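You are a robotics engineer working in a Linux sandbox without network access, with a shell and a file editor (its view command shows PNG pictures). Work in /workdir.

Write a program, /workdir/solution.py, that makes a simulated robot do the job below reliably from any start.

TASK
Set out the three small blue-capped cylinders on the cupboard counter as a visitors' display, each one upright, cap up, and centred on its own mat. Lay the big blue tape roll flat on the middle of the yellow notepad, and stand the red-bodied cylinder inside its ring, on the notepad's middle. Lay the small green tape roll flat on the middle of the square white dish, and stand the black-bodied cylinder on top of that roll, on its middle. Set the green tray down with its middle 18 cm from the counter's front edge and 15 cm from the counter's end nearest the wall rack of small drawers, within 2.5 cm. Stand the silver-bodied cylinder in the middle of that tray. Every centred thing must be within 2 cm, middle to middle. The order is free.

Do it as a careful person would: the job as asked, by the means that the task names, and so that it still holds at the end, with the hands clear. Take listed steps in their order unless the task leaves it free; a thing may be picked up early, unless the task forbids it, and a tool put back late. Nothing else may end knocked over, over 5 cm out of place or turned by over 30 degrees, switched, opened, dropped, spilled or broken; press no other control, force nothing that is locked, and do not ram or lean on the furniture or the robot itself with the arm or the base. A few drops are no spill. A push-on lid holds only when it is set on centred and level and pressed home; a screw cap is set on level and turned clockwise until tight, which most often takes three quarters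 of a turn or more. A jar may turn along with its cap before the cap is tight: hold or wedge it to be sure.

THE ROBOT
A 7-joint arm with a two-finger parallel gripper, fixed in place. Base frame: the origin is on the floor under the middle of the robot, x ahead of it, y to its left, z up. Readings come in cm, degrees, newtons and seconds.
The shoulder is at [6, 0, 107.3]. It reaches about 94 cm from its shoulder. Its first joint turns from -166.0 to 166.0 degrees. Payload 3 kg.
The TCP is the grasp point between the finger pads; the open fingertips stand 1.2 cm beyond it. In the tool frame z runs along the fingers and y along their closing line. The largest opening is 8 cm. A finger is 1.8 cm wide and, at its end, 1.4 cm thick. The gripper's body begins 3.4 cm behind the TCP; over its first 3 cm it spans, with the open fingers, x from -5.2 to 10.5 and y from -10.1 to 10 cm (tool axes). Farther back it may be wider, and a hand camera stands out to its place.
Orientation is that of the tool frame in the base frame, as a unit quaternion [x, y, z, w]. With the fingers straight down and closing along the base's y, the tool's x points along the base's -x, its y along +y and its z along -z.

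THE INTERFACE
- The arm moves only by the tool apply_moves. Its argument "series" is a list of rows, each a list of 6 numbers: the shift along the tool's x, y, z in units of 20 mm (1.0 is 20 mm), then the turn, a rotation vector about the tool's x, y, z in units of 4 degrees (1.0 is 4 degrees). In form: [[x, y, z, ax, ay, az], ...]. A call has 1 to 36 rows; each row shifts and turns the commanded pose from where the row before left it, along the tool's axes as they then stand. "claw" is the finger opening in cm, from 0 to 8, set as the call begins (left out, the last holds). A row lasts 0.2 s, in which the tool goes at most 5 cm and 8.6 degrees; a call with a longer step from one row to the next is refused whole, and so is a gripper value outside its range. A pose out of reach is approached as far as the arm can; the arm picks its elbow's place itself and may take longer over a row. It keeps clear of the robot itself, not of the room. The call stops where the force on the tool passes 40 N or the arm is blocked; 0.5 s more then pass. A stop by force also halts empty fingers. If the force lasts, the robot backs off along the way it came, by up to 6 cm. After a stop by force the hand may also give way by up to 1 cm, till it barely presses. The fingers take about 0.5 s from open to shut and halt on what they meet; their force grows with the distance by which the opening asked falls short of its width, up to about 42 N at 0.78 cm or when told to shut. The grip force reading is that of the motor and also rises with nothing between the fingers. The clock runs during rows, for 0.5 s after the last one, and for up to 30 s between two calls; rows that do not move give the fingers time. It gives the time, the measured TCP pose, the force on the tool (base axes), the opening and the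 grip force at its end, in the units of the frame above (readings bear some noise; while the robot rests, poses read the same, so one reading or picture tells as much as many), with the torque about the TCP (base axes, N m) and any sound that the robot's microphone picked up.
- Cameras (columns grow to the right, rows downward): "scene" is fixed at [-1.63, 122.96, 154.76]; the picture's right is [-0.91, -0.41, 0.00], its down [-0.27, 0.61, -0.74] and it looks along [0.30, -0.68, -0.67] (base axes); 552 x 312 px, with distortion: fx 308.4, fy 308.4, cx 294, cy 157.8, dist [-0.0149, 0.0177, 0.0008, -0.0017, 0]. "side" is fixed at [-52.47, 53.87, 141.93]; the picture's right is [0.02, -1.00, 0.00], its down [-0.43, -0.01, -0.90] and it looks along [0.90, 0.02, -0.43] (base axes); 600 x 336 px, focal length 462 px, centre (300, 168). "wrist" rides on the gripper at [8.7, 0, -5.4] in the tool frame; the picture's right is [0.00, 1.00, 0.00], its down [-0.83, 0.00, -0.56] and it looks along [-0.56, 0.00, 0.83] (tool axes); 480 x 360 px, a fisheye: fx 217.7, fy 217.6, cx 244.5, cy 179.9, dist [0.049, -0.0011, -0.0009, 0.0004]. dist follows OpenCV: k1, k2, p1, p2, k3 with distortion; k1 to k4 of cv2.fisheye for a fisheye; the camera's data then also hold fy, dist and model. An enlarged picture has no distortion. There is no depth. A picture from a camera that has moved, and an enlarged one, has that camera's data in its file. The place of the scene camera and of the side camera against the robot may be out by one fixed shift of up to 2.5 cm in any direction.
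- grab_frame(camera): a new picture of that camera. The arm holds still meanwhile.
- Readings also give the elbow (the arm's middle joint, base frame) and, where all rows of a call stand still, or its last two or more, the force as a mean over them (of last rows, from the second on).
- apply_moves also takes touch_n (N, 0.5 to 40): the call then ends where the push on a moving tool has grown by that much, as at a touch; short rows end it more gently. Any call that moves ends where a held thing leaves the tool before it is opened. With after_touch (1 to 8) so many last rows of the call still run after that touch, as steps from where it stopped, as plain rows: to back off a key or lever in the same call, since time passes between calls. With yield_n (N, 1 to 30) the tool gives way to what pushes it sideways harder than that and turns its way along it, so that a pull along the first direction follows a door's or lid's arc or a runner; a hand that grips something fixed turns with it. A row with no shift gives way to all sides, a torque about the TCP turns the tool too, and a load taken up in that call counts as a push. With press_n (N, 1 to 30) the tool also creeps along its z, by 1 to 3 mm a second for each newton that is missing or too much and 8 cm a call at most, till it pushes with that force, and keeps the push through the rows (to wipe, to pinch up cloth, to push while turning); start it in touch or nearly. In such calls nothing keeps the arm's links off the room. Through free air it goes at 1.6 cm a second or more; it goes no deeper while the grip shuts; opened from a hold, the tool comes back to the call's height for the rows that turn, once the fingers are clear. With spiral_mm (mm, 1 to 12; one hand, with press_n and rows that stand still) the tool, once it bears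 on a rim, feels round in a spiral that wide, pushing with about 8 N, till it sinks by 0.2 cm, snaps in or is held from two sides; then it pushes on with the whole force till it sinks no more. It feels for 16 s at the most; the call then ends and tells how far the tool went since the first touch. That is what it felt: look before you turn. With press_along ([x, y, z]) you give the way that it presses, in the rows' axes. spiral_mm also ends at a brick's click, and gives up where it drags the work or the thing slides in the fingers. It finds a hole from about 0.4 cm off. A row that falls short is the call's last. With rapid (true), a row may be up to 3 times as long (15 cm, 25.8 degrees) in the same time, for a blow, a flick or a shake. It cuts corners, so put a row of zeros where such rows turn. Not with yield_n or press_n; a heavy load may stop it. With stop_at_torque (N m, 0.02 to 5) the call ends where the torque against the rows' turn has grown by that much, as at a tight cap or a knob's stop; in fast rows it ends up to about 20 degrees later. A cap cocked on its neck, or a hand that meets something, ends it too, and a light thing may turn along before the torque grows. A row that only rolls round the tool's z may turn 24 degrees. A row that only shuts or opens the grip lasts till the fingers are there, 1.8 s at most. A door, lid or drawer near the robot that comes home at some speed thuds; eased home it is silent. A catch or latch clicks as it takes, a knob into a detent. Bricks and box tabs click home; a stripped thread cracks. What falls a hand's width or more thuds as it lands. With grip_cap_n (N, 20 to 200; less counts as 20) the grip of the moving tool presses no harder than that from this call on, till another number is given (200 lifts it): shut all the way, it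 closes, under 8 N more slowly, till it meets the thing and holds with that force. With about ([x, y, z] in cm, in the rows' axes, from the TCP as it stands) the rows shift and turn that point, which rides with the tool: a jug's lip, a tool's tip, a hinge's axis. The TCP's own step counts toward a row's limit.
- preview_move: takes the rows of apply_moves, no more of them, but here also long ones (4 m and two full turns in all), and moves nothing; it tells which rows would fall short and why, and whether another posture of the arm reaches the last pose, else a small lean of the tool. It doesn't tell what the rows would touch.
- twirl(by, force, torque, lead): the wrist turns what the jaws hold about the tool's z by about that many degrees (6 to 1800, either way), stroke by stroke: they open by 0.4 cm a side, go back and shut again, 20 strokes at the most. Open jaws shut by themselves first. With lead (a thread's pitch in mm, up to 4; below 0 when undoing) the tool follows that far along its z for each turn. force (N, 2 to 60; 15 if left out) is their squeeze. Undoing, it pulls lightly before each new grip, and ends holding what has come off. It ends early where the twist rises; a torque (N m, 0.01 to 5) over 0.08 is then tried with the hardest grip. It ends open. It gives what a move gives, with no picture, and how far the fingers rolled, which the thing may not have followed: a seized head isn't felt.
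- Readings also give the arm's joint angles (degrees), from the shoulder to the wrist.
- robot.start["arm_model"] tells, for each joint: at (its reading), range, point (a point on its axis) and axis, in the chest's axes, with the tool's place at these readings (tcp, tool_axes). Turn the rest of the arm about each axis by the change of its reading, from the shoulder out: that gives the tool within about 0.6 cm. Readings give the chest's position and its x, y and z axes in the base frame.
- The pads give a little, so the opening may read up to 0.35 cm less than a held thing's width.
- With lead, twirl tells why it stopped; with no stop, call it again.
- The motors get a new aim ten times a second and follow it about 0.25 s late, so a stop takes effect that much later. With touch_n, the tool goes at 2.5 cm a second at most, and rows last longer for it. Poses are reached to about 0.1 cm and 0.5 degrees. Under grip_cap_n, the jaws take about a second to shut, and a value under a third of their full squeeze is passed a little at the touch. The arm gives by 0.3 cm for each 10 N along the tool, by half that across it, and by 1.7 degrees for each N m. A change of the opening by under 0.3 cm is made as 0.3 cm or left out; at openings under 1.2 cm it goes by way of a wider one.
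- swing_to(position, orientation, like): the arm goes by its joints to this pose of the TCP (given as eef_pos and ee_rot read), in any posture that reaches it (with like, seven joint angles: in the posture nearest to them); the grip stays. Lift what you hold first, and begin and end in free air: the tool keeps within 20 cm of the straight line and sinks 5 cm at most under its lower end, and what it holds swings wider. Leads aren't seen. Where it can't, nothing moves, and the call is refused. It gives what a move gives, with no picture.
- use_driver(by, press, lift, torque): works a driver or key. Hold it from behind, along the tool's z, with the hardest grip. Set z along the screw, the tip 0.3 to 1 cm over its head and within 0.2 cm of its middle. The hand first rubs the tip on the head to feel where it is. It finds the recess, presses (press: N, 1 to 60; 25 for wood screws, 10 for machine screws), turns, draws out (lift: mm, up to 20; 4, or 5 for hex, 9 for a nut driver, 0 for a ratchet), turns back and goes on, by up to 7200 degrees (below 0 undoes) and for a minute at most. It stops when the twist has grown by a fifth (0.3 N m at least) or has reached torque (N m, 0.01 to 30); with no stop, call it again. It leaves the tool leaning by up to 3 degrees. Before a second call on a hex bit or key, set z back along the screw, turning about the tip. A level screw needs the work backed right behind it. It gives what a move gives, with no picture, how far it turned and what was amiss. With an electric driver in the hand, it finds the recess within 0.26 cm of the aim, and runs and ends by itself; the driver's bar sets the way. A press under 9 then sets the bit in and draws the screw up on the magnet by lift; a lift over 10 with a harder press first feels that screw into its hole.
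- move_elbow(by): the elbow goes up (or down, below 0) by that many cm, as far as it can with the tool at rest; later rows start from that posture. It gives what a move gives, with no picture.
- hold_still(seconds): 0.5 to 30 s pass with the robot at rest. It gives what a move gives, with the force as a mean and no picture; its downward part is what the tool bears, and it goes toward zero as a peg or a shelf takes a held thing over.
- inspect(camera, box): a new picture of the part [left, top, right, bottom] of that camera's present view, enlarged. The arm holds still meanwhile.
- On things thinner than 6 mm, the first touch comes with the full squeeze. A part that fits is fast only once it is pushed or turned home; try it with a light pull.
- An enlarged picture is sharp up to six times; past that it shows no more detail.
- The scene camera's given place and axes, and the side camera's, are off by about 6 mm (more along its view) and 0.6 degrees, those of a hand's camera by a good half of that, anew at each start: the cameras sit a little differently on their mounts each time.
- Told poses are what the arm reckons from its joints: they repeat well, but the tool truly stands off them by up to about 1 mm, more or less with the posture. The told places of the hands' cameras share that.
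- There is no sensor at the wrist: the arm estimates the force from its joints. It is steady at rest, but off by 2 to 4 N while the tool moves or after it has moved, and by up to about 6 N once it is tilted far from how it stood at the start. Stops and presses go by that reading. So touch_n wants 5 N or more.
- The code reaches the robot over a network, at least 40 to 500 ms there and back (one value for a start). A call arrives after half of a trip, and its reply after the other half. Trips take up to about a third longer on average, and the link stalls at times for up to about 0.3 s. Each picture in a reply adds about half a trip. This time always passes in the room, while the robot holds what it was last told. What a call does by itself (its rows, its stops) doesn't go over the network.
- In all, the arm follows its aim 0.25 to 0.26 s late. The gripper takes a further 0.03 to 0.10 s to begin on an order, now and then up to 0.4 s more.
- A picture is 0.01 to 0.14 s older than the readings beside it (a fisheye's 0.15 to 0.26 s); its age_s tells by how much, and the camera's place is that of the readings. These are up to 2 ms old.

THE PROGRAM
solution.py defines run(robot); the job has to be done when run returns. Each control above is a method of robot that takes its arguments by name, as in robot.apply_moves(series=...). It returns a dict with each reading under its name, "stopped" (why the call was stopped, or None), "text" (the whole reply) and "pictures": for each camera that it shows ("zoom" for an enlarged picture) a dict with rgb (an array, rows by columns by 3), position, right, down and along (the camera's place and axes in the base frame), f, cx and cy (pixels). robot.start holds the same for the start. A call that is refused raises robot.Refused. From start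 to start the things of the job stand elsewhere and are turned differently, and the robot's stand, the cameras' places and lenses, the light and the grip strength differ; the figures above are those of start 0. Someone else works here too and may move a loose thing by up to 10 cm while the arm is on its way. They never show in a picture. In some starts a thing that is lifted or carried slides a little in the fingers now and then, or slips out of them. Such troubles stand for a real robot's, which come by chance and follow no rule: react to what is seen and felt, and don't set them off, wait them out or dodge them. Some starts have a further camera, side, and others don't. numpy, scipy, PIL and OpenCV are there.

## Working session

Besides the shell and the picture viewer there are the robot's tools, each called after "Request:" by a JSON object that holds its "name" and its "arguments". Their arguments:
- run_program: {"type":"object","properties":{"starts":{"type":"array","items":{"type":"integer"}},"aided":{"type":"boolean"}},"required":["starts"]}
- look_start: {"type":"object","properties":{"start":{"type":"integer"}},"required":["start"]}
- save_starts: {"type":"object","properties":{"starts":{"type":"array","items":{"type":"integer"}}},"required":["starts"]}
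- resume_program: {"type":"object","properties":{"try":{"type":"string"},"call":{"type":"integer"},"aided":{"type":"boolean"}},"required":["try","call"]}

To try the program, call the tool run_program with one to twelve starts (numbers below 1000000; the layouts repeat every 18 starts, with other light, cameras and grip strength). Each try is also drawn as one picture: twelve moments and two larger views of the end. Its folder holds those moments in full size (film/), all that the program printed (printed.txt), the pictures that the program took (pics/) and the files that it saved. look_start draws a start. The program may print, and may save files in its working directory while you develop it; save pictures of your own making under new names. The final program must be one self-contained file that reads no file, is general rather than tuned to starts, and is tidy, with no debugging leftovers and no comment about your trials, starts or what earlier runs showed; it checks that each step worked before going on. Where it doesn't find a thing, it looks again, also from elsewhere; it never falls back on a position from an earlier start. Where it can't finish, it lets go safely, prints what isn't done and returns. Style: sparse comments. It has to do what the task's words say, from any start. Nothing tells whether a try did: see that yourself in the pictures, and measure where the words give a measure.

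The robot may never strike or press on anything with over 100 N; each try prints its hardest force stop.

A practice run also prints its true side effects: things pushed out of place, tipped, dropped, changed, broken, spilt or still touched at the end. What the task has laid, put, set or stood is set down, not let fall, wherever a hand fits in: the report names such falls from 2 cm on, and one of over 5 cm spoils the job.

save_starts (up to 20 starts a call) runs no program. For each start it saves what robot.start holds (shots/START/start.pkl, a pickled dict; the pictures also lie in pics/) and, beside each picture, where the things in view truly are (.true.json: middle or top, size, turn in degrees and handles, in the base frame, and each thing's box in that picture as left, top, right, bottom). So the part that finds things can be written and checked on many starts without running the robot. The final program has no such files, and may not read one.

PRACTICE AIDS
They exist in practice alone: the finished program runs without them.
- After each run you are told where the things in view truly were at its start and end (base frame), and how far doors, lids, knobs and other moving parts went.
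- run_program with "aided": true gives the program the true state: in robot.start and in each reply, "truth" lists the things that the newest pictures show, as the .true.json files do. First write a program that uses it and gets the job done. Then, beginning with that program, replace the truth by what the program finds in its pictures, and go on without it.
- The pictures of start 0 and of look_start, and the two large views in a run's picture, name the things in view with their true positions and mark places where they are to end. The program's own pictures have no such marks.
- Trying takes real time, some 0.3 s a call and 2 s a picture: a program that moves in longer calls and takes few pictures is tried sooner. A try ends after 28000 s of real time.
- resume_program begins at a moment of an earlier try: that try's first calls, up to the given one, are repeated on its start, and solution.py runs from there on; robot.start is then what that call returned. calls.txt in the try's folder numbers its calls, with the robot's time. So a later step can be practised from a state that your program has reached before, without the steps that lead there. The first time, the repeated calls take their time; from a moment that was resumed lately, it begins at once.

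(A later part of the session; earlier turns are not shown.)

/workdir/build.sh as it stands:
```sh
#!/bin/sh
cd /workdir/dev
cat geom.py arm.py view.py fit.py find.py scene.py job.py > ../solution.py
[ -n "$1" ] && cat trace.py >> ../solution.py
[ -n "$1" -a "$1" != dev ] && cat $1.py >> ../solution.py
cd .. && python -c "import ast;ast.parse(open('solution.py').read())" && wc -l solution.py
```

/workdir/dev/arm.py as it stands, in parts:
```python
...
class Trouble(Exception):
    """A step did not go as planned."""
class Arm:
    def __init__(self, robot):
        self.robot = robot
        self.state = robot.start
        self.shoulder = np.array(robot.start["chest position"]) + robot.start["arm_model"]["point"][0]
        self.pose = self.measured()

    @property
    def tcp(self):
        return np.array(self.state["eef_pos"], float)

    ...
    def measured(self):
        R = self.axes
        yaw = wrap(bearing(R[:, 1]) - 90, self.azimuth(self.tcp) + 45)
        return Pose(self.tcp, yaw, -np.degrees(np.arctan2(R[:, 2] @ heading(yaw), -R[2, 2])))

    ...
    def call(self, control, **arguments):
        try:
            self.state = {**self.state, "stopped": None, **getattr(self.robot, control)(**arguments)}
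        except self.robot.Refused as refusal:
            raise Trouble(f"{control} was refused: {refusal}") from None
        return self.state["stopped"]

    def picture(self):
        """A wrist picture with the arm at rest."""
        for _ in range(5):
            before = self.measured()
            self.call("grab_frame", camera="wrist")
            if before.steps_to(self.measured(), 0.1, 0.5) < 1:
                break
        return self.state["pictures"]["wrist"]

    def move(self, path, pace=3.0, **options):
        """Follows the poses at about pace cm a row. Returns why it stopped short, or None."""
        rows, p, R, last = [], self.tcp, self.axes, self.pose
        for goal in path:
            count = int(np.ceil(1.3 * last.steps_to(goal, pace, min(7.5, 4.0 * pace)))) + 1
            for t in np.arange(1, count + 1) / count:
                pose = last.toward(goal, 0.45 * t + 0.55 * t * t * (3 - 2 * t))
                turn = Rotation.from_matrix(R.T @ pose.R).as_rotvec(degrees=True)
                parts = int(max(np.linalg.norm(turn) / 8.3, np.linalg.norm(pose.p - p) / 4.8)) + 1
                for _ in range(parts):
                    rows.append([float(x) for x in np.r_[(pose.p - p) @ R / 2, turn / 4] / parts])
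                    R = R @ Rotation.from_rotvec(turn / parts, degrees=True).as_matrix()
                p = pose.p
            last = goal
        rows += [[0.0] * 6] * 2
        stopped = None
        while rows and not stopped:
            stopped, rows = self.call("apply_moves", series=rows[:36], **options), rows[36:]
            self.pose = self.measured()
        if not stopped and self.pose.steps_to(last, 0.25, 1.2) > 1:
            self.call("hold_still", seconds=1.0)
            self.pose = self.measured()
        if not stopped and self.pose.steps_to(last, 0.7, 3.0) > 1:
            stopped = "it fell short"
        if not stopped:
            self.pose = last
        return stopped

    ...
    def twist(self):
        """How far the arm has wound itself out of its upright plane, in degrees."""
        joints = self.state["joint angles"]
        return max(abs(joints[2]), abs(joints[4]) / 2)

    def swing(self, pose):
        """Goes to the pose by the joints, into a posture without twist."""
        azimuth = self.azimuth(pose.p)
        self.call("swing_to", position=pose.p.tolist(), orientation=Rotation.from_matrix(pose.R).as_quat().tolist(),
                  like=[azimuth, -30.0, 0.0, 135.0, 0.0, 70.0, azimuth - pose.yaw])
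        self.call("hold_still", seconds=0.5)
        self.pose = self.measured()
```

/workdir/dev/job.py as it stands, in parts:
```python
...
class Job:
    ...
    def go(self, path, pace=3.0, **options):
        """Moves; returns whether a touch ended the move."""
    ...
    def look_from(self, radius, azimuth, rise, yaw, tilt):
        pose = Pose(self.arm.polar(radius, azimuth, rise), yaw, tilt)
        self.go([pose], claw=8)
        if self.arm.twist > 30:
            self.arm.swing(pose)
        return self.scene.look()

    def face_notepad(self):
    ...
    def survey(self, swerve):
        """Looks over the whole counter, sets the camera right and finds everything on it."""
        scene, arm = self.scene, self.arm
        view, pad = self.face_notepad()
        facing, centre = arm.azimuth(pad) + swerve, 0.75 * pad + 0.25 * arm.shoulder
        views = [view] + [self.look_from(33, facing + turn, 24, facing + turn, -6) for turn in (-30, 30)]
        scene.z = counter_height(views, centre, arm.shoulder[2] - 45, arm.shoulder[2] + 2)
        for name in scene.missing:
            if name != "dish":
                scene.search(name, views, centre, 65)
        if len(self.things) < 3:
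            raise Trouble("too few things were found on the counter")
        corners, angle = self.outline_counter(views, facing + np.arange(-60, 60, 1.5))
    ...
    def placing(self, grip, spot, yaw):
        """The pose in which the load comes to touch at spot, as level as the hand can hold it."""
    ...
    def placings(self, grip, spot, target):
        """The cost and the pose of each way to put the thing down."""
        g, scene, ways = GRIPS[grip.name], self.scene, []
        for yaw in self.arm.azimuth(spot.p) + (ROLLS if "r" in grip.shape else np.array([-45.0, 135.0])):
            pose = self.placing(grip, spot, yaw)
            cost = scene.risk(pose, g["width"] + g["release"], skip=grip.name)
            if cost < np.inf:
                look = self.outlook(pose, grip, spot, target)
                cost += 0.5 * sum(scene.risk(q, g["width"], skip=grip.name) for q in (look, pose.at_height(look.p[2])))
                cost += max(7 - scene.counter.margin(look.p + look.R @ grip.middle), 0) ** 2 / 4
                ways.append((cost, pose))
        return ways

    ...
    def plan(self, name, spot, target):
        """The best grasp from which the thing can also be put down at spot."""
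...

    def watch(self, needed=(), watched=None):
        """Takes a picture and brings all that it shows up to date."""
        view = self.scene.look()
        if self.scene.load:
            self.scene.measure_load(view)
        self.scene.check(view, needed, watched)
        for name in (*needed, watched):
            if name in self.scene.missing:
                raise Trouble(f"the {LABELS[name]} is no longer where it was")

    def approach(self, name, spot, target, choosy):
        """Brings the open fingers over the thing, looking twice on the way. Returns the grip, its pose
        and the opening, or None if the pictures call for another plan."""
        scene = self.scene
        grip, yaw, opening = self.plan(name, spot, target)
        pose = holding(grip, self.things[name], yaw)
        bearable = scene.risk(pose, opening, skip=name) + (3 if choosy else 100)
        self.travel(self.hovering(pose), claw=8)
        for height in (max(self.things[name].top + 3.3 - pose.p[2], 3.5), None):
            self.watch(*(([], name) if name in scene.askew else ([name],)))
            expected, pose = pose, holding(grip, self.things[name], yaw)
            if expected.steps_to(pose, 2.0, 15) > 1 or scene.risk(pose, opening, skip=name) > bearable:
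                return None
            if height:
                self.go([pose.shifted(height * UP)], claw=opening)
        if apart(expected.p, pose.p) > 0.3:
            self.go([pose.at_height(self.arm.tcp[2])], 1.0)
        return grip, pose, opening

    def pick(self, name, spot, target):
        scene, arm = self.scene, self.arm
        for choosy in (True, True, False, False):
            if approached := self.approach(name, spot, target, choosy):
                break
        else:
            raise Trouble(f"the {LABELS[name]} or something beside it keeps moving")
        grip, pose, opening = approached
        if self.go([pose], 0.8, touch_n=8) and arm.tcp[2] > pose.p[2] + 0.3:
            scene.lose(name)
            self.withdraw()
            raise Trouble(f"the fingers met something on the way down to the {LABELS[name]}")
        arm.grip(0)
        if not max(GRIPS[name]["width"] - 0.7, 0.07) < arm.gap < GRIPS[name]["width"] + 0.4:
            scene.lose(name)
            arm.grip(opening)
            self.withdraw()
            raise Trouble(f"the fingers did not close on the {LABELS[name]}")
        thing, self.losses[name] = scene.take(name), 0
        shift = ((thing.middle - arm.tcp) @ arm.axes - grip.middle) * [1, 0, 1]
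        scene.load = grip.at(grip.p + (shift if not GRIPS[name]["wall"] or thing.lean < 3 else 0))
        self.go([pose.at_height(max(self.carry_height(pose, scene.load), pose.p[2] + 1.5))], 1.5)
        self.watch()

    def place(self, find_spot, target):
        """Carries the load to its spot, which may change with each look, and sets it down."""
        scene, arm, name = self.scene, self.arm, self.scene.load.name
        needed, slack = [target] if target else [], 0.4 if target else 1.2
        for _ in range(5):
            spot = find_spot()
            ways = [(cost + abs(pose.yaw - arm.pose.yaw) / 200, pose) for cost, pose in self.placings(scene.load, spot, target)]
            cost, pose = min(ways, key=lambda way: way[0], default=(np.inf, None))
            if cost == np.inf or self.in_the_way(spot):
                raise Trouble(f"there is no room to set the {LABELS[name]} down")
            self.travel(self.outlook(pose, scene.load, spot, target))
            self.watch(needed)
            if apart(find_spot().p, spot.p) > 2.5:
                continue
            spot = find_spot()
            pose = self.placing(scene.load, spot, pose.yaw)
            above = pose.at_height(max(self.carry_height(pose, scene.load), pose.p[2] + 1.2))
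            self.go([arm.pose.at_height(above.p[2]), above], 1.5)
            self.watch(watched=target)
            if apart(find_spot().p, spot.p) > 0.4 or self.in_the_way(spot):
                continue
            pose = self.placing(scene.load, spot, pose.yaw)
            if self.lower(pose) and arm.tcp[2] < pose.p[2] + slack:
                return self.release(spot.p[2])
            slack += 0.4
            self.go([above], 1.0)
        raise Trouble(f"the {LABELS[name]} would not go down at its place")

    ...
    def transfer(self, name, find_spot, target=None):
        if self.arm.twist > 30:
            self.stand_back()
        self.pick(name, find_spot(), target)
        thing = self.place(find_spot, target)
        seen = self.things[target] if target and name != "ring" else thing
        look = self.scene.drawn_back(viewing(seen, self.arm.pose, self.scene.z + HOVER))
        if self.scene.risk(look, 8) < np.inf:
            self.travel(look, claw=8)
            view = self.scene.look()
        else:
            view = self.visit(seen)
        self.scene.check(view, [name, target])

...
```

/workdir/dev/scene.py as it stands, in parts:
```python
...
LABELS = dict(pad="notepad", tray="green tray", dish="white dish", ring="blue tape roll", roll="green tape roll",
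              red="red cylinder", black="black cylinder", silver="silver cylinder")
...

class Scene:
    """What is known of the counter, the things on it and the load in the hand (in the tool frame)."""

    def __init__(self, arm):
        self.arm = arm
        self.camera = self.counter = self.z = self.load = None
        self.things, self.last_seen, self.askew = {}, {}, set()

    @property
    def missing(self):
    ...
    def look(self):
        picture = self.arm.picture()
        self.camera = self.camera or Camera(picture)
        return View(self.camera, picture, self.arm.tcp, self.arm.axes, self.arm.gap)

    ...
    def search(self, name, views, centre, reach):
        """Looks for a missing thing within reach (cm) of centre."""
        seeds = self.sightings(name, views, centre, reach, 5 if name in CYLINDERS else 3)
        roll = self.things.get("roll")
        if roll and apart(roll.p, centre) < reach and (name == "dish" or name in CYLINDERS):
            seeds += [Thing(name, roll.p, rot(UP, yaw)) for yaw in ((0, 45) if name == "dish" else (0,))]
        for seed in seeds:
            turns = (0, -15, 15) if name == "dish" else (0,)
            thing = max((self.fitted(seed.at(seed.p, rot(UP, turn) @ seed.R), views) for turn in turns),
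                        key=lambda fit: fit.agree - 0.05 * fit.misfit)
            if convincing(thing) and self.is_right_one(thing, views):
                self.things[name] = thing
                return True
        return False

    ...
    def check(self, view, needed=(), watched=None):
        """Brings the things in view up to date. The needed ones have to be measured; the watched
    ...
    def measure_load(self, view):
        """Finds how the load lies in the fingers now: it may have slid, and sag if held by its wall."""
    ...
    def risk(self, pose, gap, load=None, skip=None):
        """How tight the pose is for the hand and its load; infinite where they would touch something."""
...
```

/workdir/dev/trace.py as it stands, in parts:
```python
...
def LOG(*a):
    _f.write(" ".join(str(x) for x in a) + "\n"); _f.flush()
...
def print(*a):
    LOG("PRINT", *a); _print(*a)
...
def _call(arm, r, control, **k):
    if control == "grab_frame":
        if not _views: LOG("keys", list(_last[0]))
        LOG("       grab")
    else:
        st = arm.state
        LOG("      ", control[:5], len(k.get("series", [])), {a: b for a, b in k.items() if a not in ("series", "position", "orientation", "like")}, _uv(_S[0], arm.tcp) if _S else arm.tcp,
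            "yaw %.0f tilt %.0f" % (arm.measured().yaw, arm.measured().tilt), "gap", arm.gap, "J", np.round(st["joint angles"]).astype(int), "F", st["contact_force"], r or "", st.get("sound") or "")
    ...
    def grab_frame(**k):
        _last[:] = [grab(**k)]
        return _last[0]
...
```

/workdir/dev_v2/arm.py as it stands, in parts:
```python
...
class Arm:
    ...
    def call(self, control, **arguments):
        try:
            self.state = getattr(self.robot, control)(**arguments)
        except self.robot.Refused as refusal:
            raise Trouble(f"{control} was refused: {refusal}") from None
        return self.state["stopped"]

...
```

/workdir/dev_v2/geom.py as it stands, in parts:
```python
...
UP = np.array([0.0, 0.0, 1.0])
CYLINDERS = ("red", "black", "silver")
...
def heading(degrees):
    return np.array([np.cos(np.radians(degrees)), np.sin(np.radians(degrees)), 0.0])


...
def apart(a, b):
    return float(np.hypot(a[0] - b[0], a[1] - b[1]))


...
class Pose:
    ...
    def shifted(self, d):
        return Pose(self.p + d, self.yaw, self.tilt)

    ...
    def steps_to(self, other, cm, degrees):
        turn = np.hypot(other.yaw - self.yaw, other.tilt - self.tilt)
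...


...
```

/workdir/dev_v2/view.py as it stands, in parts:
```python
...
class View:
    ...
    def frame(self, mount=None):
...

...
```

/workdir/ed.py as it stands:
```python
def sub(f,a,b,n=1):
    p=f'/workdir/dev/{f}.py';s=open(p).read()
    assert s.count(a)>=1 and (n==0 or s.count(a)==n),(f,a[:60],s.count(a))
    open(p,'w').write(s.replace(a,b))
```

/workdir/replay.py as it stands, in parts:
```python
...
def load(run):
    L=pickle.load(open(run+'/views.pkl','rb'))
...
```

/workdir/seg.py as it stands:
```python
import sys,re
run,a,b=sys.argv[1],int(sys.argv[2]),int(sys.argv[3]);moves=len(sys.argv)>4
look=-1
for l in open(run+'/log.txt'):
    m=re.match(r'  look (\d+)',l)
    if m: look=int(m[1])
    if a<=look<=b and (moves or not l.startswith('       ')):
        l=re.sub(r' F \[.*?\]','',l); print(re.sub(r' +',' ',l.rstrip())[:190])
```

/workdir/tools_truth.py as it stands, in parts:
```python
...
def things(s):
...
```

```bash
cd /workdir; python - <<'E'
from ed import sub
sub('arm','''        self.pose = self.measured()

    @property
    def tcp(self):''','''        self.pose = self.measured()
        self.lens = self.lens_in_hand(robot.start["pictures"]["wrist"])

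    @property
    def tcp(self):''')
sub('arm','''            self.state = {**self.state, "stopped": None, **getattr(self.robot, control)(**arguments)}
''','''            self.state = getattr(self.robot, control)(**arguments)
''')
sub('arm','''    def picture(self):
        """A wrist picture with the arm at rest."""
        for _ in range(5):
            before = self.measured()
            self.call("grab_frame", camera="wrist")
            if before.steps_to(self.measured(), 0.1, 0.5) < 1:
                break
        return self.state["pictures"]["wrist"]
''','''    def lens_in_hand(self, picture):
        """The camera's place and a point on its line of sight, in the tool frame."""
        return (picture["position"] + np.outer([0, 15], picture["along"]) - self.tcp) @ self.axes

    def picture(self):
        """A wrist picture, taken again if the arm has crept on since it was last read."""
        for _ in range(4):
            picture = self.robot.grab_frame(camera="wrist")["pictures"]["wrist"]
            if np.abs(self.lens_in_hand(picture) - self.lens).max() < 0.15:
                break
            self.call("hold_still", seconds=0.5)
        return picture
''')
sub('arm','''        """Goes to the pose by the joints, into a posture without twist."""
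        azimuth = self.azimuth(pose.p)
        self.call("swing_to", position=pose.p.tolist(), orientation=Rotation.from_matrix(pose.R).as_quat().tolist(),
                  like=[azimuth, -30.0, 0.0, 135.0, 0.0, 70.0, azimuth - pose.yaw])
        self.call("hold_still", seconds=0.5)
        self.pose = self.measured()
''','''        """Goes to the pose by the joints, into a posture without twist; returns whether it could."""
        azimuth = self.azimuth(pose.p)
        goal = dict(position=pose.p.tolist(), orientation=Rotation.from_matrix(pose.R).as_quat().tolist(),
                    like=[azimuth, -30.0, 0.0, 135.0, 0.0, 70.0 + pose.tilt * np.cos(np.radians(pose.yaw - azimuth)), azimuth - pose.yaw])
        for _ in range(2):
            try:
                stopped = self.call("swing_to", **goal)
            except Trouble:
                self.call("move_elbow", by=30)
                continue
            self.call("hold_still", seconds=0.5)
            self.pose = self.measured()
            return not stopped
        return False
''')
sub('job','''        self.go([pose], claw=8)
        if self.arm.twist > 30:
            self.arm.swing(pose)
''','''        if not self.arm.swing(pose):
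            self.arm.move([pose])
''')
sub('job','''        scene, arm = self.scene, self.arm
        view, pad = self.face_notepad()''','''        scene, arm = self.scene, self.arm
        arm.grip(8)
        view, pad = self.face_notepad()''')
sub('scene','''class Scene:
''','''class Things(dict):
    def __missing__(self, name):
        raise Trouble(f"the {LABELS[name]} is no longer where it was")


class Scene:
''')
sub('scene','self.things, self.last_seen, self.askew = {}, {}, set()','self.things, self.last_seen, self.askew = Things(), {}, set()')
sub('scene','''        roll = self.things.get("roll")
        if roll and apart(roll.p, centre) < reach and (name == "dish" or name in CYLINDERS):
''','''        roll, last = self.things.get("roll"), self.last_seen.get(name)
        if roll and last and apart(roll.p, centre) < reach and apart(roll.p, last.p) < 12 and (name == "dish" or name in CYLINDERS):
''')
sub('job','''            pose = self.placing(grip, spot, yaw)
            cost = scene.risk(pose, g["width"] + g["release"], skip=grip.name)
''','''            pose = self.placing(grip, spot, yaw)
            cost = scene.risk(pose, g["width"] + g["release"], skip=grip.name)
            if cost == np.inf and scene.load:
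                cost = 4 + scene.risk(pose.shifted(0.3 * UP), g["width"] + g["release"], skip=grip.name)
''')
sub('job','''    def watch(self, needed=(), watched=None):
        """Takes a picture and brings all that it shows up to date."""
        view = self.scene.look()
        if self.scene.load:
            self.scene.measure_load(view)
        self.scene.check(view, needed, watched)
        for name in (*needed, watched):
            if name in self.scene.missing:
                raise Trouble(f"the {LABELS[name]} is no longer where it was")

    def approach(self, name, spot, target, choosy):''','''    def watch(self, needed=(), watched=None):
        """Takes a picture and brings all that it shows up to date."""
        view = self.scene.look()
        if self.scene.load:
            self.scene.measure_load(view)
        self.scene.check(view, needed, watched)

    def approach(self, name, find_spot, target, choosy):''')
sub('job','''        grip, yaw, opening = self.plan(name, spot, target)
        pose = holding''','''        spot = find_spot()
        grip, yaw, opening = self.plan(name, spot, target)
        pose = holding''')
sub('job','''            if expected.steps_to(pose, 2.0, 15) > 1 or scene.risk(pose, opening, skip=name) > bearable:
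                return None''','''            if (expected.steps_to(pose, 2.0, 15) > 1 or apart(find_spot().p, spot.p) > 1.5
                    or scene.risk(pose, opening, skip=name) > bearable):
                return None''')
sub('job','''    def pick(self, name, spot, target):''','''    def pick(self, name, find_spot, target):''')
sub('job','self.approach(name, spot, target, choosy):','self.approach(name, find_spot, target, choosy):')
sub('job','self.pick(name, find_spot(), target)','self.pick(name, find_spot, target)')
sub('trace','''    if control == "grab_frame":
        if not _views: LOG("keys", list(_last[0]))
        LOG("       grab")
    else:''','''    if True:''')
E
grep -n "lambda: spot\|def goal" -A1 dev/job.py | head -20; ./build.sh dev; python summ.py 'runs/013*' | cut -c1-300 | grep -v 'start11[05]'
```

```text
273:    def goal(self, name):
274-        if name == "tray":
--
511:            self.transfer(blocker, lambda: spot)
512-        elif name == "tray":
--
514:            self.transfer(name, lambda: spot)
515-        else:
--
523:                self.place(lambda: spot, None)
524-            except Trouble as trouble:
1677 solution.py
013_start108 looks 9 t 61.3 | sw S z89.52 L91.8 D62.4 @7 LOSE dish Traceback (most recent call last): CPU 6.6
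013_start109 looks 50 t 284.2 | sw S z89.55 L91.8 D62.4 roll=0.12 @15<the green tray slipped out of the fingers.> tray=0.80 silver=0.18 red=0.13 sw ring=0.91 black=0.22 I CPU 12.2
013_start111 looks 47 t 321.9 | sw S z89.65 L91.8 D62.4 roll=0.14 tray=0.78 silver=0.20 red=0.20 ring=1.06 black=0.06 I CPU 12.0
013_start112 looks 54 t 300.1 | sw S z89.51 L92.1 D61.7 @10<there is no room to set the green tape roll down.> roll=0.28 @20 LOSE tray tray=0.67 silver=0.28 red=0.19 ring=1.06 @47 load? black=0.06 I sw CPU 13.5
013_start113 looks 49 t 306.7 | sw S z89.61 L91.8 D62.4 @8<the green tape roll slipped out of the fingers.> roll=0.14 tray=0.95 silver=0.35 red=0.27 sw ring=1.12 black=0.42 I CPU 11.1
013_start114 looks 47 t 259.8 | S z89.54 L91.8 D62.4 roll=0.20 tray=0.78 silver=0.32 red=0.13 ring=1.14 @40 load? black=0.14 I CPU 11.5
```

Request:
{"name": "run_program", "arguments": {"starts": [108,110,115,213,204,116]}}

```text
start 108: the program ran to its end; ended at 601 s after 471 calls; force stops 0; side effects: none; picture: runs/016_start108/film.png
truly, at the start (base frame, cm): masking tape middle [11.3, 62.2, 90.7], turned -135.0 degrees; notepad middle [53.0, 67.2, 89.9], turned -45.0 degrees; finished large-bore cylinder middle [33.2, 48.8, 90.7], turned -135.0 degrees; insulating tape middle [48.0, 27.4, 90.4], turned 141.0 degrees; weighing dish top [15.8, 47.6, 89.8], turned 108.0 degrees; finished small-bore cylinder middle [25.5, 56.6, 90.7], turned -135.0 degrees; finished goods tray middle [66.6, 44.5, 90.2], turned -45.0 degrees; cupboard counter top [31.8, 53.0, 89.5], turned -135.0 degrees; finished large-bore cylinder middle [24.7, 41.7, 90.7], turned -135.0 degrees; finished goods tray top [66.6, 44.5, 89.8], turned -45.0 degrees; weighing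 dish middle [15.8, 47.6, 90.0], turned 108.0 degrees; cylinder cap middle [24.7, 41.7, 92.0], turned -135.0 degrees; cylinder cap middle [25.5, 56.6, 92.0], turned -135.0 degrees; sponge middle [2.1, 72.8, 91.1]; cylinder cap middle [33.2, 48.8, 92.0], turned -135.0 degrees
truly, at the end (base frame, cm): masking tape middle [52.1, 67.6, 91.5], turned -150.0 degrees; notepad middle [53.0, 67.2, 89.9], turned -45.0 degrees; finished large-bore cylinder middle [53.0, 67.2, 91.5], turned 38.0 degrees; insulating tape middle [15.8, 47.7, 90.7], turned 142.0 degrees; weighing dish top [15.8, 47.7, 89.8], turned 108.0 degrees; finished small-bore cylinder middle [15.9, 47.5, 92.9], turned -143.0 degrees; finished goods tray middle [51.6, 28.1, 90.2], turned -45.0 degrees; cupboard counter top [31.8, 53.0, 89.5], turned -135.0 degrees; finished large-bore cylinder middle [51.8, 27.8, 91.0], turned -140.0 degrees; finished goods tray top [51.6, 28.1, 89.8], turned -45.0 degrees; cylinder cap middle [51.8, 27.8, 92.3], turned -140.0 degrees; large piston middle [51.8, 27.8, 91.3], turned 160.0 degrees; batch card middle [35.4, 35.4, 89.7], its own corners [[28.2, 37.2, 89.5], [37.2, 28.2, 89.5], [42.5, 33.6, 89.5], [33.6, 42.5, 89.5]], 100% lying open; cylinder cap middle [15.9, 47.5, 94.2], turned -143.0 degrees; weighing dish middle [15.8, 47.7, 90.0], turned 108.0 degrees
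truly, parts that move: bolts drawer slides from 0 (shut) to 105 (open) mm: 0 at the start, 0 to 0 on the way, 0 at the end; rework drawer slides from 0 (shut) to 105 (open) mm: 0 at the start, 0 to 0 on the way, 0 at the end; pistons drawer slides from 0 (shut) to 105 (open) mm: 0 at the start, 0 to 0 on the way, 0 at the end; springs drawer slides from 0 (shut) to 105 (open) mm: 0 at the start, 0 to 0 on the way, 0 at the end
The display is set out.

start 110: the program ran to its end; ended at 467 s after 476 calls; force stops 0; side effects: none; picture: runs/016_start110/film.png
truly, at the start (base frame, cm): masking tape middle [0.7, 58.7, 90.7], turned -135.0 degrees; notepad middle [39.2, 64.0, 89.9], turned -40.0 degrees; finished large-bore cylinder middle [22.6, 45.3, 90.7], turned -135.0 degrees; insulating tape middle [32.4, 39.9, 90.4], turned -132.0 degrees; weighing dish top [3.4, 43.7, 89.8], turned 126.0 degrees; finished small-bore cylinder middle [14.8, 53.0, 90.7], turned -135.0 degrees; finished goods tray middle [53.6, 43.1, 90.2], turned -45.0 degrees; cupboard counter top [21.2, 49.5, 89.5], turned -135.0 degrees; finished large-bore cylinder middle [14.1, 38.2, 90.7], turned -135.0 degrees; finished goods tray top [53.6, 43.1, 89.8], turned -45.0 degrees; weighing dish middle [3.4, 43.7, 90.0], turned 126.0 degrees; cylinder cap middle [14.1, 38.2, 92.0], turned -135.0 degrees; cylinder cap middle [14.8, 53.0, 92.0], turned -135.0 degrees; cylinder cap middle [22.6, 45.3, 92.0], turned -135.0 degrees; batch card middle [24.7, 31.8, 89.7], its own corners [[17.6, 33.6, 89.5], [26.5, 24.7, 89.5], [31.9, 30.0, 89.5], [22.9, 39.0, 89.5]], 100% lying open; sponge middle [-8.5, 69.3, 91.1]
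truly, at the end (base frame, cm): masking tape middle [38.4, 64.8, 91.5], turned -152.0 degrees; notepad middle [39.2, 64.0, 89.9], turned -40.0 degrees; finished large-bore cylinder middle [39.4, 64.2, 91.5], turned 24.0 degrees; insulating tape middle [3.3, 43.8, 90.7], turned -143.0 degrees; weighing dish top [3.4, 43.8, 89.8], turned 126.0 degrees; finished small-bore cylinder middle [3.4, 43.8, 92.9], turned -137.0 degrees; finished goods tray middle [41.1, 24.8, 90.2], turned -45.0 degrees; cupboard counter top [21.2, 49.5, 89.5], turned -135.0 degrees; finished large-bore cylinder middle [41.3, 24.5, 91.0], turned -133.0 degrees; finished goods tray top [41.1, 24.8, 89.8], turned -45.0 degrees; cylinder cap middle [41.3, 24.5, 92.3], turned -133.0 degrees; large piston middle [41.3, 24.5, 91.3], turned 167.0 degrees; batch card middle [24.7, 31.8, 89.7], its own corners [[17.6, 33.6, 89.5], [26.5, 24.7, 89.5], [31.9, 30.0, 89.5], [22.9, 39.0, 89.5]], 100% lying open; bolts drawer middle [62.1, 54.1, 114.1], slid to 0.0 (shut 0.0, open 10.5); rework drawer middle [68.8, 47.4, 114.1], slid to 0.0 (shut 0.0, open 10.5); pistons drawer middle [55.5, 60.7, 114.1], slid to 0.0 (shut 0.0, open 10.5)
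truly, parts that move: bolts drawer slides from 0 (shut) to 105 (open) mm: 0 at the start, 0 to 0 on the way, 0 at the end; rework drawer slides from 0 (shut) to 105 (open) mm: 0 at the start, 0 to 0 on the way, 0 at the end; pistons drawer slides from 0 (shut) to 105 (open) mm: 0 at the start, 0 to 0 on the way, 0 at the end; springs drawer slides from 0 (shut) to 105 (open) mm: 0 at the start, 0 to 0 on the way, 0 at the end
The display is set out.

start 115: the program ran to its end; ended at 675 s after 542 calls; force stops 0; side effects: none; picture: runs/016_start115/film.png
truly, at the start (base frame, cm): masking tape middle [1.3, 59.5, 90.7], turned 130.0 degrees; notepad middle [45.9, 67.2, 89.9], turned -45.0 degrees; finished large-bore cylinder middle [26.2, 48.8, 90.7], turned -135.0 degrees; insulating tape middle [42.3, 37.9, 90.4], turned -116.0 degrees; weighing dish top [10.6, 46.7, 89.8], turned 113.0 degrees; finished small-bore cylinder middle [18.4, 56.6, 90.7], turned -135.0 degrees; finished goods tray middle [57.1, 42.0, 90.2], turned -45.0 degrees; cupboard counter top [24.7, 53.0, 89.5], turned -135.0 degrees; finished large-bore cylinder middle [17.7, 41.7, 90.7], turned -135.0 degrees; finished goods tray top [57.1, 42.0, 89.8], turned -45.0 degrees; weighing dish middle [10.6, 46.7, 90.0], turned 113.0 degrees; sponge middle [-5.0, 72.8, 91.1]; cylinder cap middle [17.7, 41.7, 92.0], turned -135.0 degrees; cylinder cap middle [18.4, 56.6, 92.0], turned -135.0 degrees; cylinder cap middle [26.2, 48.8, 92.0], turned -135.0 degrees
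truly, at the end (base frame, cm): masking tape middle [45.1, 67.9, 91.5], turned 94.0 degrees; notepad middle [45.9, 67.2, 89.9], turned -45.0 degrees; finished large-bore cylinder middle [46.0, 67.3, 91.5], turned 37.0 degrees; insulating tape middle [10.6, 46.8, 90.7], turned -123.0 degrees; weighing dish top [10.6, 46.7, 89.8], turned 113.0 degrees; finished small-bore cylinder middle [10.7, 46.7, 92.9], turned -144.0 degrees; finished goods tray middle [44.5, 28.0, 90.2], turned -45.0 degrees; cupboard counter top [24.7, 53.0, 89.5], turned -135.0 degrees; finished large-bore cylinder middle [44.6, 27.7, 91.0], turned -121.0 degrees; finished goods tray top [44.5, 28.0, 89.8], turned -45.0 degrees; cylinder cap middle [44.6, 27.7, 92.3], turned -121.0 degrees; large piston middle [44.6, 27.8, 91.3], turned -180.0 degrees; batch card middle [28.3, 35.4, 89.7], its own corners [[21.1, 37.2, 89.5], [30.1, 28.2, 89.5], [35.4, 33.6, 89.5], [26.5, 42.5, 89.5]], 100% lying open; cylinder cap middle [10.7, 46.7, 94.2], turned -144.0 degrees; weighing dish middle [10.6, 46.7, 90.0], turned 113.0 degrees; bolts drawer middle [65.6, 57.6, 114.1], slid to 0.0 (shut 0.0, open 10.5)
truly, parts that move: rework drawer slides from 0 (shut) to 105 (open) mm: 0 at the start, 0 to 0 on the way, 0 at the end; bolts drawer slides from 0 (shut) to 105 (open) mm: 0 at the start, 0 to 0 on the way, 0 at the end; pistons drawer slides from 0 (shut) to 105 (open) mm: 0 at the start, 0 to 0 on the way, 0 at the end; springs drawer slides from 0 (shut) to 105 (open) mm: 0 at the start, 0 to 0 on the way, 0 at the end
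Trying again: the silver cylinder slipped out of the fingers.
Trying again: the silver cylinder slipped out of the fingers.
The display is set out.

start 213: the program ran to its end; ended at 537 s after 484 calls; force stops 0; side effects: none; picture: runs/016_start213/film.png
truly, at the start (base frame, cm): masking tape middle [0.7, 65.8, 90.7], turned -135.0 degrees; notepad middle [42.4, 70.7, 89.9], turned -45.0 degrees; finished large-bore cylinder middle [22.6, 52.3, 90.7], turned -135.0 degrees; insulating tape middle [40.9, 32.0, 90.4], turned 102.0 degrees; weighing dish top [8.9, 54.0, 89.8], turned 150.0 degrees; finished small-bore cylinder middle [14.8, 60.1, 90.7], turned -135.0 degrees; finished goods tray middle [54.9, 49.9, 90.2], turned -45.0 degrees; cupboard counter top [21.2, 56.6, 89.5], turned -135.0 degrees; finished large-bore cylinder middle [14.1, 45.3, 90.7], turned -135.0 degrees; finished goods tray top [54.9, 49.9, 89.8], turned -45.0 degrees; weighing dish middle [8.9, 54.0, 90.0], turned 150.0 degrees; cylinder cap middle [14.1, 45.3, 92.0], turned -135.0 degrees; cylinder cap middle [14.8, 60.1, 92.0], turned -135.0 degrees; cylinder cap middle [22.6, 52.3, 92.0], turned -135.0 degrees; sponge middle [-8.5, 76.4, 91.1]; batch card middle [24.7, 38.9, 89.7], its own corners [[17.6, 40.7, 89.5], [26.5, 31.7, 89.5], [31.9, 37.1, 89.5], [22.9, 46.1, 89.5]], 100% lying open
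truly, at the end (base frame, cm): masking tape middle [41.7, 71.2, 91.5], turned -167.0 degrees; notepad middle [42.4, 70.7, 89.9], turned -45.0 degrees; finished large-bore cylinder middle [42.6, 70.7, 91.5], turned 20.0 degrees; insulating tape middle [8.9, 54.1, 90.7], turned 101.0 degrees; weighing dish top [8.9, 54.2, 89.8], turned 150.0 degrees; finished small-bore cylinder middle [8.9, 53.9, 92.9], turned -130.0 degrees; finished goods tray middle [41.2, 31.6, 90.2], turned -44.0 degrees; cupboard counter top [21.2, 56.6, 89.5], turned -135.0 degrees; finished large-bore cylinder middle [41.3, 31.4, 91.0], turned -128.0 degrees; finished goods tray top [41.2, 31.6, 89.8], turned -44.0 degrees; cylinder cap middle [41.3, 31.4, 92.3], turned -128.0 degrees; large piston middle [41.3, 31.5, 91.3], turned 172.0 degrees; batch card middle [24.7, 38.9, 89.7], its own corners [[17.6, 40.7, 89.5], [26.5, 31.7, 89.5], [31.9, 37.1, 89.5], [22.9, 46.1, 89.5]], 100% lying open; cylinder cap middle [8.9, 53.9, 94.2], turned -130.0 degrees; weighing dish middle [8.9, 54.2, 90.0], turned 150.0 degrees; bolts drawer middle [62.1, 61.1, 114.1], slid to 0.0 (shut 0.0, open 10.5)
truly, parts that move: rework drawer slides from 0 (shut) to 105 (open) mm: 0 at the start, 0 to 0 on the way, 0 at the end; bolts drawer slides from 0 (shut) to 105 (open) mm: 0 at the start, 0 to 0 on the way, 0 at the end; pistons drawer slides from 0 (shut) to 105 (open) mm: 0 at the start, 0 to 0 on the way, 0 at the end; springs drawer slides from 0 (shut) to 105 (open) mm: 0 at the start, 0 to 0 on the way, 0 at the end
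The display is set out.

start 204: the program ran to its end; ended at 482 s after 481 calls; force stops 0; side effects: none; picture: runs/016_start204/film.png
truly, at the start (base frame, cm): masking tape middle [40.4, 46.7, 90.7], turned 175.0 degrees; notepad middle [75.0, 20.0, 89.9], turned -90.0 degrees; finished large-bore cylinder middle [48.0, 21.0, 90.7], turned 180.0 degrees; insulating tape middle [39.9, -6.5, 90.4], turned -74.0 degrees; weighing dish top [33.8, 33.7, 89.8], turned 96.0 degrees; finished small-bore cylinder middle [48.0, 32.0, 90.7], turned -180.0 degrees; finished goods tray middle [65.1, -2.8, 90.2], turned -90.0 degrees; cupboard counter top [50.0, 25.0, 89.5], turned -180.0 degrees; finished large-bore cylinder middle [37.0, 22.0, 90.7], turned -180.0 degrees; finished goods tray top [65.1, -2.8, 89.8], turned -90.0 degrees; weighing dish middle [33.8, 33.7, 90.0], turned 96.0 degrees; cylinder cap middle [37.0, 22.0, 92.0], turned 180.0 degrees; cylinder cap middle [48.0, 32.0, 92.0], turned 180.0 degrees; cylinder cap middle [48.0, 21.0, 92.0], turned 180.0 degrees; batch card middle [40.0, 10.0, 89.7], its own corners [[36.2, 16.3, 89.5], [36.2, 3.7, 89.5], [43.8, 3.7, 89.5], [43.8, 16.3, 89.5]], 100% lying open; sponge middle [43.0, 60.0, 91.1]
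truly, at the end (base frame, cm): masking tape middle [74.8, 21.1, 91.5], turned 150.0 degrees; notepad middle [75.0, 20.0, 89.9], turned -90.0 degrees; finished large-bore cylinder middle [75.1, 20.0, 91.5], turned -25.0 degrees; insulating tape middle [33.8, 33.8, 90.7], turned -72.0 degrees; weighing dish top [33.9, 33.8, 89.8], turned 96.0 degrees; finished small-bore cylinder middle [33.8, 33.6, 92.9], turned 178.0 degrees; finished goods tray middle [46.5, -6.8, 90.2], turned -90.0 degrees; cupboard counter top [50.0, 25.0, 89.5], turned -180.0 degrees; finished large-bore cylinder middle [46.4, -7.1, 91.0], turned 179.0 degrees; finished goods tray top [46.5, -6.8, 89.8], turned -90.0 degrees; cylinder cap middle [46.4, -7.1, 92.3], turned 179.0 degrees; batch card middle [40.0, 10.0, 89.7], its own corners [[36.2, 16.3, 89.5], [36.2, 3.7, 89.5], [43.8, 3.7, 89.5], [43.8, 16.3, 89.5]], 100% lying open; rework drawer middle [82.2, -10.1, 114.1], slid to 0.0 (shut 0.0, open 10.5); bolts drawer middle [82.2, -0.7, 114.1], slid to 0.0 (shut 0.0, open 10.5); pistons drawer middle [82.2, 8.7, 114.1], slid to 0.0 (shut 0.0, open 10.5); rubber stamp middle [80.0, -16.0, 93.3], turned -180.0 degrees
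truly, parts that move: rework drawer slides from 0 (shut) to 105 (open) mm: 0 at the start, 0 to 0 on the way, 0 at the end; bolts drawer slides from 0 (shut) to 105 (open) mm: 0 at the start, 0 to 0 on the way, 0 at the end; pistons drawer slides from 0 (shut) to 105 (open) mm: 0 at the start, 0 to 0 on the way, 0 at the end; springs drawer slides from 0 (shut) to 105 (open) mm: 0 at the start, 0 to 0 on the way, 0 at the end
Trying again: the blue tape roll slipped out of the fingers.
The display is set out.

start 116: the program ran to its end; ended at 606 s after 463 calls; force stops 0; side effects: none; picture: runs/016_start116/film.png
truly, at the start (base frame, cm): masking tape middle [7.8, 63.8, 90.7], turned -42.0 degrees; notepad middle [46.9, 71.3, 89.9], turned 141.0 degrees; finished large-bore cylinder middle [29.7, 52.3, 90.7], turned -135.0 degrees; insulating tape middle [47.8, 40.0, 90.4], turned 153.0 degrees; weighing dish top [13.0, 50.3, 89.8], turned 16.0 degrees; finished small-bore cylinder middle [21.9, 60.1, 90.7], turned -135.0 degrees; finished goods tray middle [59.2, 46.9, 90.2], turned -45.0 degrees; cupboard counter top [28.3, 56.6, 89.5], turned -135.0 degrees; finished large-bore cylinder middle [21.2, 45.3, 90.7], turned -135.0 degrees; finished goods tray top [59.2, 46.9, 89.8], turned -45.0 degrees; batch card middle [31.8, 38.9, 89.7], its own corners [[24.7, 40.7, 89.5], [33.6, 31.7, 89.5], [39.0, 37.1, 89.5], [30.0, 46.1, 89.5]], 100% lying open; cylinder cap middle [21.2, 45.3, 92.0], turned -135.0 degrees; large piston middle [21.2, 45.3, 91.0], turned 165.0 degrees; cylinder cap middle [29.7, 52.3, 92.0], turned -135.0 degrees
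truly, at the end (base frame, cm): masking tape middle [46.1, 72.1, 91.5], turned -70.0 degrees; notepad middle [46.9, 71.3, 89.9], turned 141.0 degrees; finished large-bore cylinder middle [47.0, 71.5, 91.5], turned 40.0 degrees; insulating tape middle [13.0, 50.5, 90.7], turned 147.0 degrees; weighing dish top [13.0, 50.5, 89.8], turned 16.0 degrees; finished small-bore cylinder middle [13.0, 50.4, 92.9], turned -143.0 degrees; finished goods tray middle [48.1, 31.5, 90.2], turned -45.0 degrees; cupboard counter top [28.3, 56.6, 89.5], turned -135.0 degrees; finished large-bore cylinder middle [48.2, 31.4, 91.0], turned -136.0 degrees; finished goods tray top [48.1, 31.5, 89.8], turned -45.0 degrees; cylinder cap middle [48.2, 31.4, 92.3], turned -136.0 degrees; large piston middle [48.2, 31.4, 91.3], turned 164.0 degrees; batch card middle [31.8, 38.9, 89.7], its own corners [[24.7, 40.7, 89.5], [33.6, 31.7, 89.5], [39.0, 37.1, 89.5], [30.0, 46.1, 89.5]], 100% lying open; cylinder cap middle [13.0, 50.4, 94.2], turned -143.0 degrees; weighing dish middle [13.0, 50.5, 90.0], turned 16.0 degrees
truly, parts that move: bolts drawer slides from 0 (shut) to 105 (open) mm: 0 at the start, 0 to 0 on the way, 0 at the end; rework drawer slides from 0 (shut) to 105 (open) mm: 0 at the start, 0 to 0 on the way, 0 at the end; pistons drawer slides from 0 (shut) to 105 (open) mm: 0 at the start, 0 to 0 on the way, 0 at the end; springs drawer slides from 0 (shut) to 105 (open) mm: 0 at the start, 0 to 0 on the way, 0 at the end
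The display is set out.
```

```bash
cd /workdir; python summ.py 'runs/016*' | cut -c1-300; python - <<'E'
from replay import *
s=pickle.load(open('shots/110/start.pkl','rb'));P=s['pictures']['wrist'];A=Rotation.from_quat(s['ee_rot']).as_matrix()
print(((P['position']+np.outer([0,15],P['along'])-s['eef_pos'])@A).ravel())
L=pickle.load(open('runs/016_start110/views.pkl','rb'))
X=np.array([((v['pic']['position']+np.outer([0,15],v['pic']['along'])-v['pos'])@v['axes']).ravel() for v in L])
print(np.median(X,0),np.abs(X-np.median(X,0)).max(0),np.percentile(np.abs(X-np.median(X,0)).max(1),[50,90]))
E
grep -c hold_ runs/016_start110/log.txt;  python seg.py runs/016_start110 -1 1 m | grep -v hold_ | head -5 | cut -c1-200; grep -m6 -n "swing\|grab" runs/016_start110/calls.txt | cut -c1-60
```

```text
016_start108 looks 53 t 597.7 | sw sw sw sw sw S z89.56 L91.7 D62.4 @13 LOSE roll roll=0.08 tray=0.82 silver=0.24 red=0.10 ring=1.05 sw black=0.38 I CPU 13.9
016_start110 looks 47 t 464.1 | sw sw sw sw sw S z89.60 L91.8 D62.4 roll=0.09 tray=0.73 silver=0.20 red=0.26 ring=1.11 black=0.20 I CPU 12.9
016_start115 looks 53 t 672.2 | sw sw sw sw sw S z89.62 L91.6 D62.4 roll=0.12 tray=0.87 @21<the silver cylinder slipped out of the fingers.> @24<the silver cylinder slipped out of the fingers.> @28 load? silver=0.18 red=0.18 ring=1.18 sw black=0.23 I CPU 13.6
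016_start116 looks 46 t 602.8 | sw sw sw sw sw sw S z89.53 L91.8 D62.4 roll=0.18 tray=0.75 silver=0.19 red=0.26 ring=1.08 black=0.16 I CPU 11.5
016_start204 looks 51 t 479.6 | sw sw sw sw sw sw sw S z89.59 L91.6 D62.4 roll=0.07 tray=0.94 silver=0.28 red=0.06 @34<the blue tape roll slipped out of the fingers.> ring=1.10 black=0.27 I CPU 13.6
016_start213 looks 46 t 534.4 | sw sw sw sw sw S z89.47 L91.7 D62.4 roll=0.11 tray=0.81 silver=0.10 red=0.11 ring=0.97 sw black=0.08 I CPU 11.1
[ 8.75 -0.12 -5.24  0.32 -0.09  7.17]
[ 8.69  0.14 -5.24  0.24  0.15  7.16] [0.23 0.23 0.1  0.22 0.24 0.09] [0.07 0.22]
189
 apply 4 {'claw': 8.0} [ 1.21 37.67 113.97] yaw 0 tilt -0 gap 7.99 J [ 63 -37 28 139 17 75 81]
 move_ 0 {'by': 30} [ 1.25 37.67 113.96] yaw 0 tilt 0 gap 7.99 J [ 91 -32 6 140 3 72 94]
 move_ 0 {'by': 30} [ 1.22 37.67 113.97] yaw 0 tilt -0 gap 7.99 J [ 90 -32 6 140 3 72 94]
 apply 20 {} [ 1.71 33.72 130.28] yaw 97 tilt -5 gap 7.99 J [157 -52 -31 120 -28 102 31]
 look 0 t 13.7
5:5 9.3 s grab_frame
7:7 10.4 s grab_frame
9:9 11.6 s grab_frame
11:11 12.7 s grab_frame
13:13 18.1 s swing_to
15:15 19.1 s grab_frame
```

```bash
cd /workdir; for s in 108 110 115 116 213; do echo $s; python seg.py runs/016_start$s -1 5 m | grep -E "^ (swing|move_|apply)" | sed -E 's/\{[^}]*\}//; s/gap [0-9.]+//' | cut -c1-100 | awk '{ if ($1=="move_") {printf "M "} else print }'; done
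```

```text
108
 apply 4  [ 3.22 49.47 120.1 ] yaw 0 tilt -0  J [ 49 -16 39 113 10 80 85]
M M  apply 20  [ 4.11 33.95 130.29] yaw 93 tilt -5  J [112 -40 -11 122 -8 93 9]
 swing 0  [ 35.88 13.98 131.3 ] yaw 25 tilt -6  J [ 24 -41 0 121 0 94 -1]
M M  apply 18  [ 8.83 32.94 131.33] yaw 85 tilt -6  J [ 85 -41 0 122 0 93 0]
 swing 0  [ 17.8 40.26 129.31] yaw 59 tilt -33  J [ 66 -43 8 136 -3 55 15]
 swing 0  [ 42.49 20.8 129.31] yaw 37 tilt -33  J [ 34 -43 -5 136 1 54 -7]
 swing 0  [ 44.45 28.64 114.81] yaw 212 tilt 22  J [ 41 -26 -4 140 -6 43 -171]
 swing 0  [ 11.19 47.76 114.82] yaw 259 tilt 22  J [ 88 -26 -3 140 -5 44 -171]
110
 apply 4  [ 1.21 37.67 113.97] yaw 0 tilt -0  J [ 63 -37 28 139 17 75 81]
M M  apply 20  [ 1.71 33.72 130.28] yaw 97 tilt -5  J [157 -52 -31 120 -28 102 31]
 swing 0  [ 33.63 17.96 131.23] yaw 33 tilt -6  J [ 32 -41 1 122 1 93 -1]
M M  apply 18  [ 4.26 33.01 131.22] yaw 93 tilt -6  J [142 -49 -26 120 -22 100 26]
 swing 0  [ 12.43 41.49 129.28] yaw 63 tilt -33  J [ 76 -42 7 135 -6 55 21]
 swing 0  [ 39.5 25.32 129.3 ] yaw 41 tilt -33  J [ 39 -43 -2 136 1 54 -4]
 swing 0  [ 40.39 33.42 114.79] yaw 219 tilt 22  J [ 45 -26 0 140 -3 43 -172]
 swing 0  [ 4.95 47.99 114.8 ] yaw 266 tilt 22  J [ 95 -26 -3 140 -5 43 -171]
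115
 apply 4  [ -9.45 47.6 110.97] yaw -0 tilt -0  J [ 61 -14 44 124 10 67 100]
M M  apply 22  [ -5.34 34.97 126.98] yaw 90 tilt -4  J [164 -47 -34 122 -27 96 46]
 swing 0  [ 34.83 16.1 131.32] yaw 29 tilt -6  J [ 28 -41 0 122 0 93 0]
M M  apply 18  [ 6.53 33.09 131.18] yaw 89 tilt -6  J [126 -45 -20 121 -17 97 19]
 swing 0  [ 13.78 41.28 129.35] yaw 62 tilt -33  J [ 64 -44 14 135 2 55 13]
 swing 0  [ 40.2 24.31 129.29] yaw 40 tilt -33  J [ 38 -43 -3 137 1 54 -5]
 swing 0  [ 41.48 32.31 115.87] yaw 217 tilt 22  J [ 43 -26 0 139 -3 45 -172]
 swing 0  [ 6.54 47.92 115.79] yaw 264 tilt 22  J [ 92 -26 -1 140 -4 44 -172]
116
 apply 4  [ 37.33 20.86 115.95] yaw 0 tilt -0  J [ 29 -33 4 138 2 76 32]
 swing 0  [ 34.31 18.88 130.31] yaw 34 tilt -5  J [ 33 -39 1 122 0 92 0]
 swing 0  [ 34.43 16.76 131.32] yaw 30 tilt -6  J [ 30 -41 0 122 0 94 0]
M M  apply 18  [ 5.61 32.87 131.27] yaw 90 tilt -6  J [112 -42 -12 122 -9 94 11]
 swing 0  [ 15.04 41.03 129.35] yaw 61 tilt -33  J [ 64 -43 12 135 0 55 15]
 swing 0  [ 41.01 23.2 129.27] yaw 39 tilt -33  J [ 37 -43 -4 136 0 54 -5]
 swing 0  [ 42.46 31.2 115.3 ] yaw 215 tilt 22  J [ 45 -26 -4 140 -5 44 -171]
 swing 0  [ 7.94 47.97 115.26] yaw 263 tilt 22  J [ 91 -26 -3 140 -5 44 -171]
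213
 apply 4  [ -3.43 48.35 110.92] yaw 0 tilt -0  J [ 32 -25 62 124 23 70 83]
M M  apply 21  [ -0.75 34.59 128.61] yaw 92 tilt -5  J [163 -52 -34 121 -30 101 41]
 swing 0  [ 33.78 17.84 131.32] yaw 33 tilt -6  J [ 32 -41 0 122 0 93 -1]
M M  apply 18  [ 4.49 33.03 131.37] yaw 92 tilt -6  J [142 -49 -26 120 -22 100 26]
 swing 0  [ 11.18 41.64 129.32] yaw 64 tilt -33  J [ 77 -42 7 135 -7 56 22]
 swing 0  [ 38.7 26.38 129.3 ] yaw 42 tilt -33  J [ 40 -43 -1 136 2 54 -4]
 swing 0  [ 39.4 34.52 115.8 ] yaw 221 tilt 22  J [ 46 -26 0 139 -3 45 -173]
 swing 0  [ 3.49 47.9 115.78] yaw 268 tilt 22  J [ 94 -26 0 139 -4 45 -172]
```

```bash
cd /workdir; python - <<'E'
from ed import sub
import re
s=open('dev/arm.py').read()
a=s.index('    def lens_in_hand');b=s.index('    def move(self')
s=s[:a]+'''    def picture(self):
        """A wrist picture, taken again if the arm was still creeping."""
        for _ in range(3):
            before = self.measured()
            picture = self.robot.grab_frame(camera="wrist")["pictures"]["wrist"]
            self.call("hold_still", seconds=0.5)
            if before.steps_to(self.measured(), 0.1, 0.5) < 1:
                break
        return picture

'''+s[b:]
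a=s.index('    def swing(self')
s=s[:a]+'''    def swing(self, pose):
        """Goes by the joints to the pose, or to one a little farther out, in a posture without twist.
        Returns whether it could."""
        azimuth = self.azimuth(pose.p)
        roll = pose.yaw - azimuth
        like = [azimuth, -30.0, 0.0, 135.0, 0.0, 70.0 + pose.tilt * np.cos(np.radians(roll)), -roll]
        for farther in (0, 4, 8, 12):
            try:
                stopped = self.call("swing_to", position=(pose.p + farther * heading(azimuth)).tolist(),
                                    orientation=Rotation.from_matrix(pose.R).as_quat().tolist(), like=like)
            except Trouble:
                continue
            self.call("hold_still", seconds=0.5)
            self.pose = self.measured()
            return not stopped
        return False
'''
s=s.replace('''        self.lens = self.lens_in_hand(robot.start["pictures"]["wrist"])\n''','')
open('dev/arm.py','w').write(s)
sub('trace','    if True:','    if control != "hold_still" or k["seconds"] > 0.5:')
E
./build.sh dev; python seg.py runs/013_start112 19 21 | grep -v "fit dish" | head; python seg.py runs/016_start108 12 14 | head -12
```

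```text
1674 solution.py
 look 19 t 109.0
 look 20 t 111.0
 fit tray [38.87 16.15 -0. ] -> [38.62 17.64 0. ] shown 0.80 agree 0.20 spread 4.99 misfit 0.61
 LOSE tray
 fit tray [31.87 17.55 0. ] -> [31.35 17.6 0. ] shown 0.66 agree 1.00 spread 0.03 misfit 0.31
 search tray True [31.35 17.6 0. ]
PLAN tray [31.35 17.6 0. ] -> [18. 14.3 0. ] grip [ 0. -5.55 1.7 ] yaw 90 open 3.0
 look 21 t 114.9
 look 12 t 128.0
 look 13 t 130.3
 fit roll [14.98 16.31 0. ] -> [15.7 16.65 0. ] shown 1.00 agree 0.03 spread 0.33 misfit 1.97
 LOSE roll
 search roll True [19.07 13.13 -0. ]
PLAN roll [19.07 13.13 -0. ] -> [ 6.42 53.37 0.3 ] grip [0. 0. 2.1] yaw 16 open 8.0
 look 14 t 134.9
```

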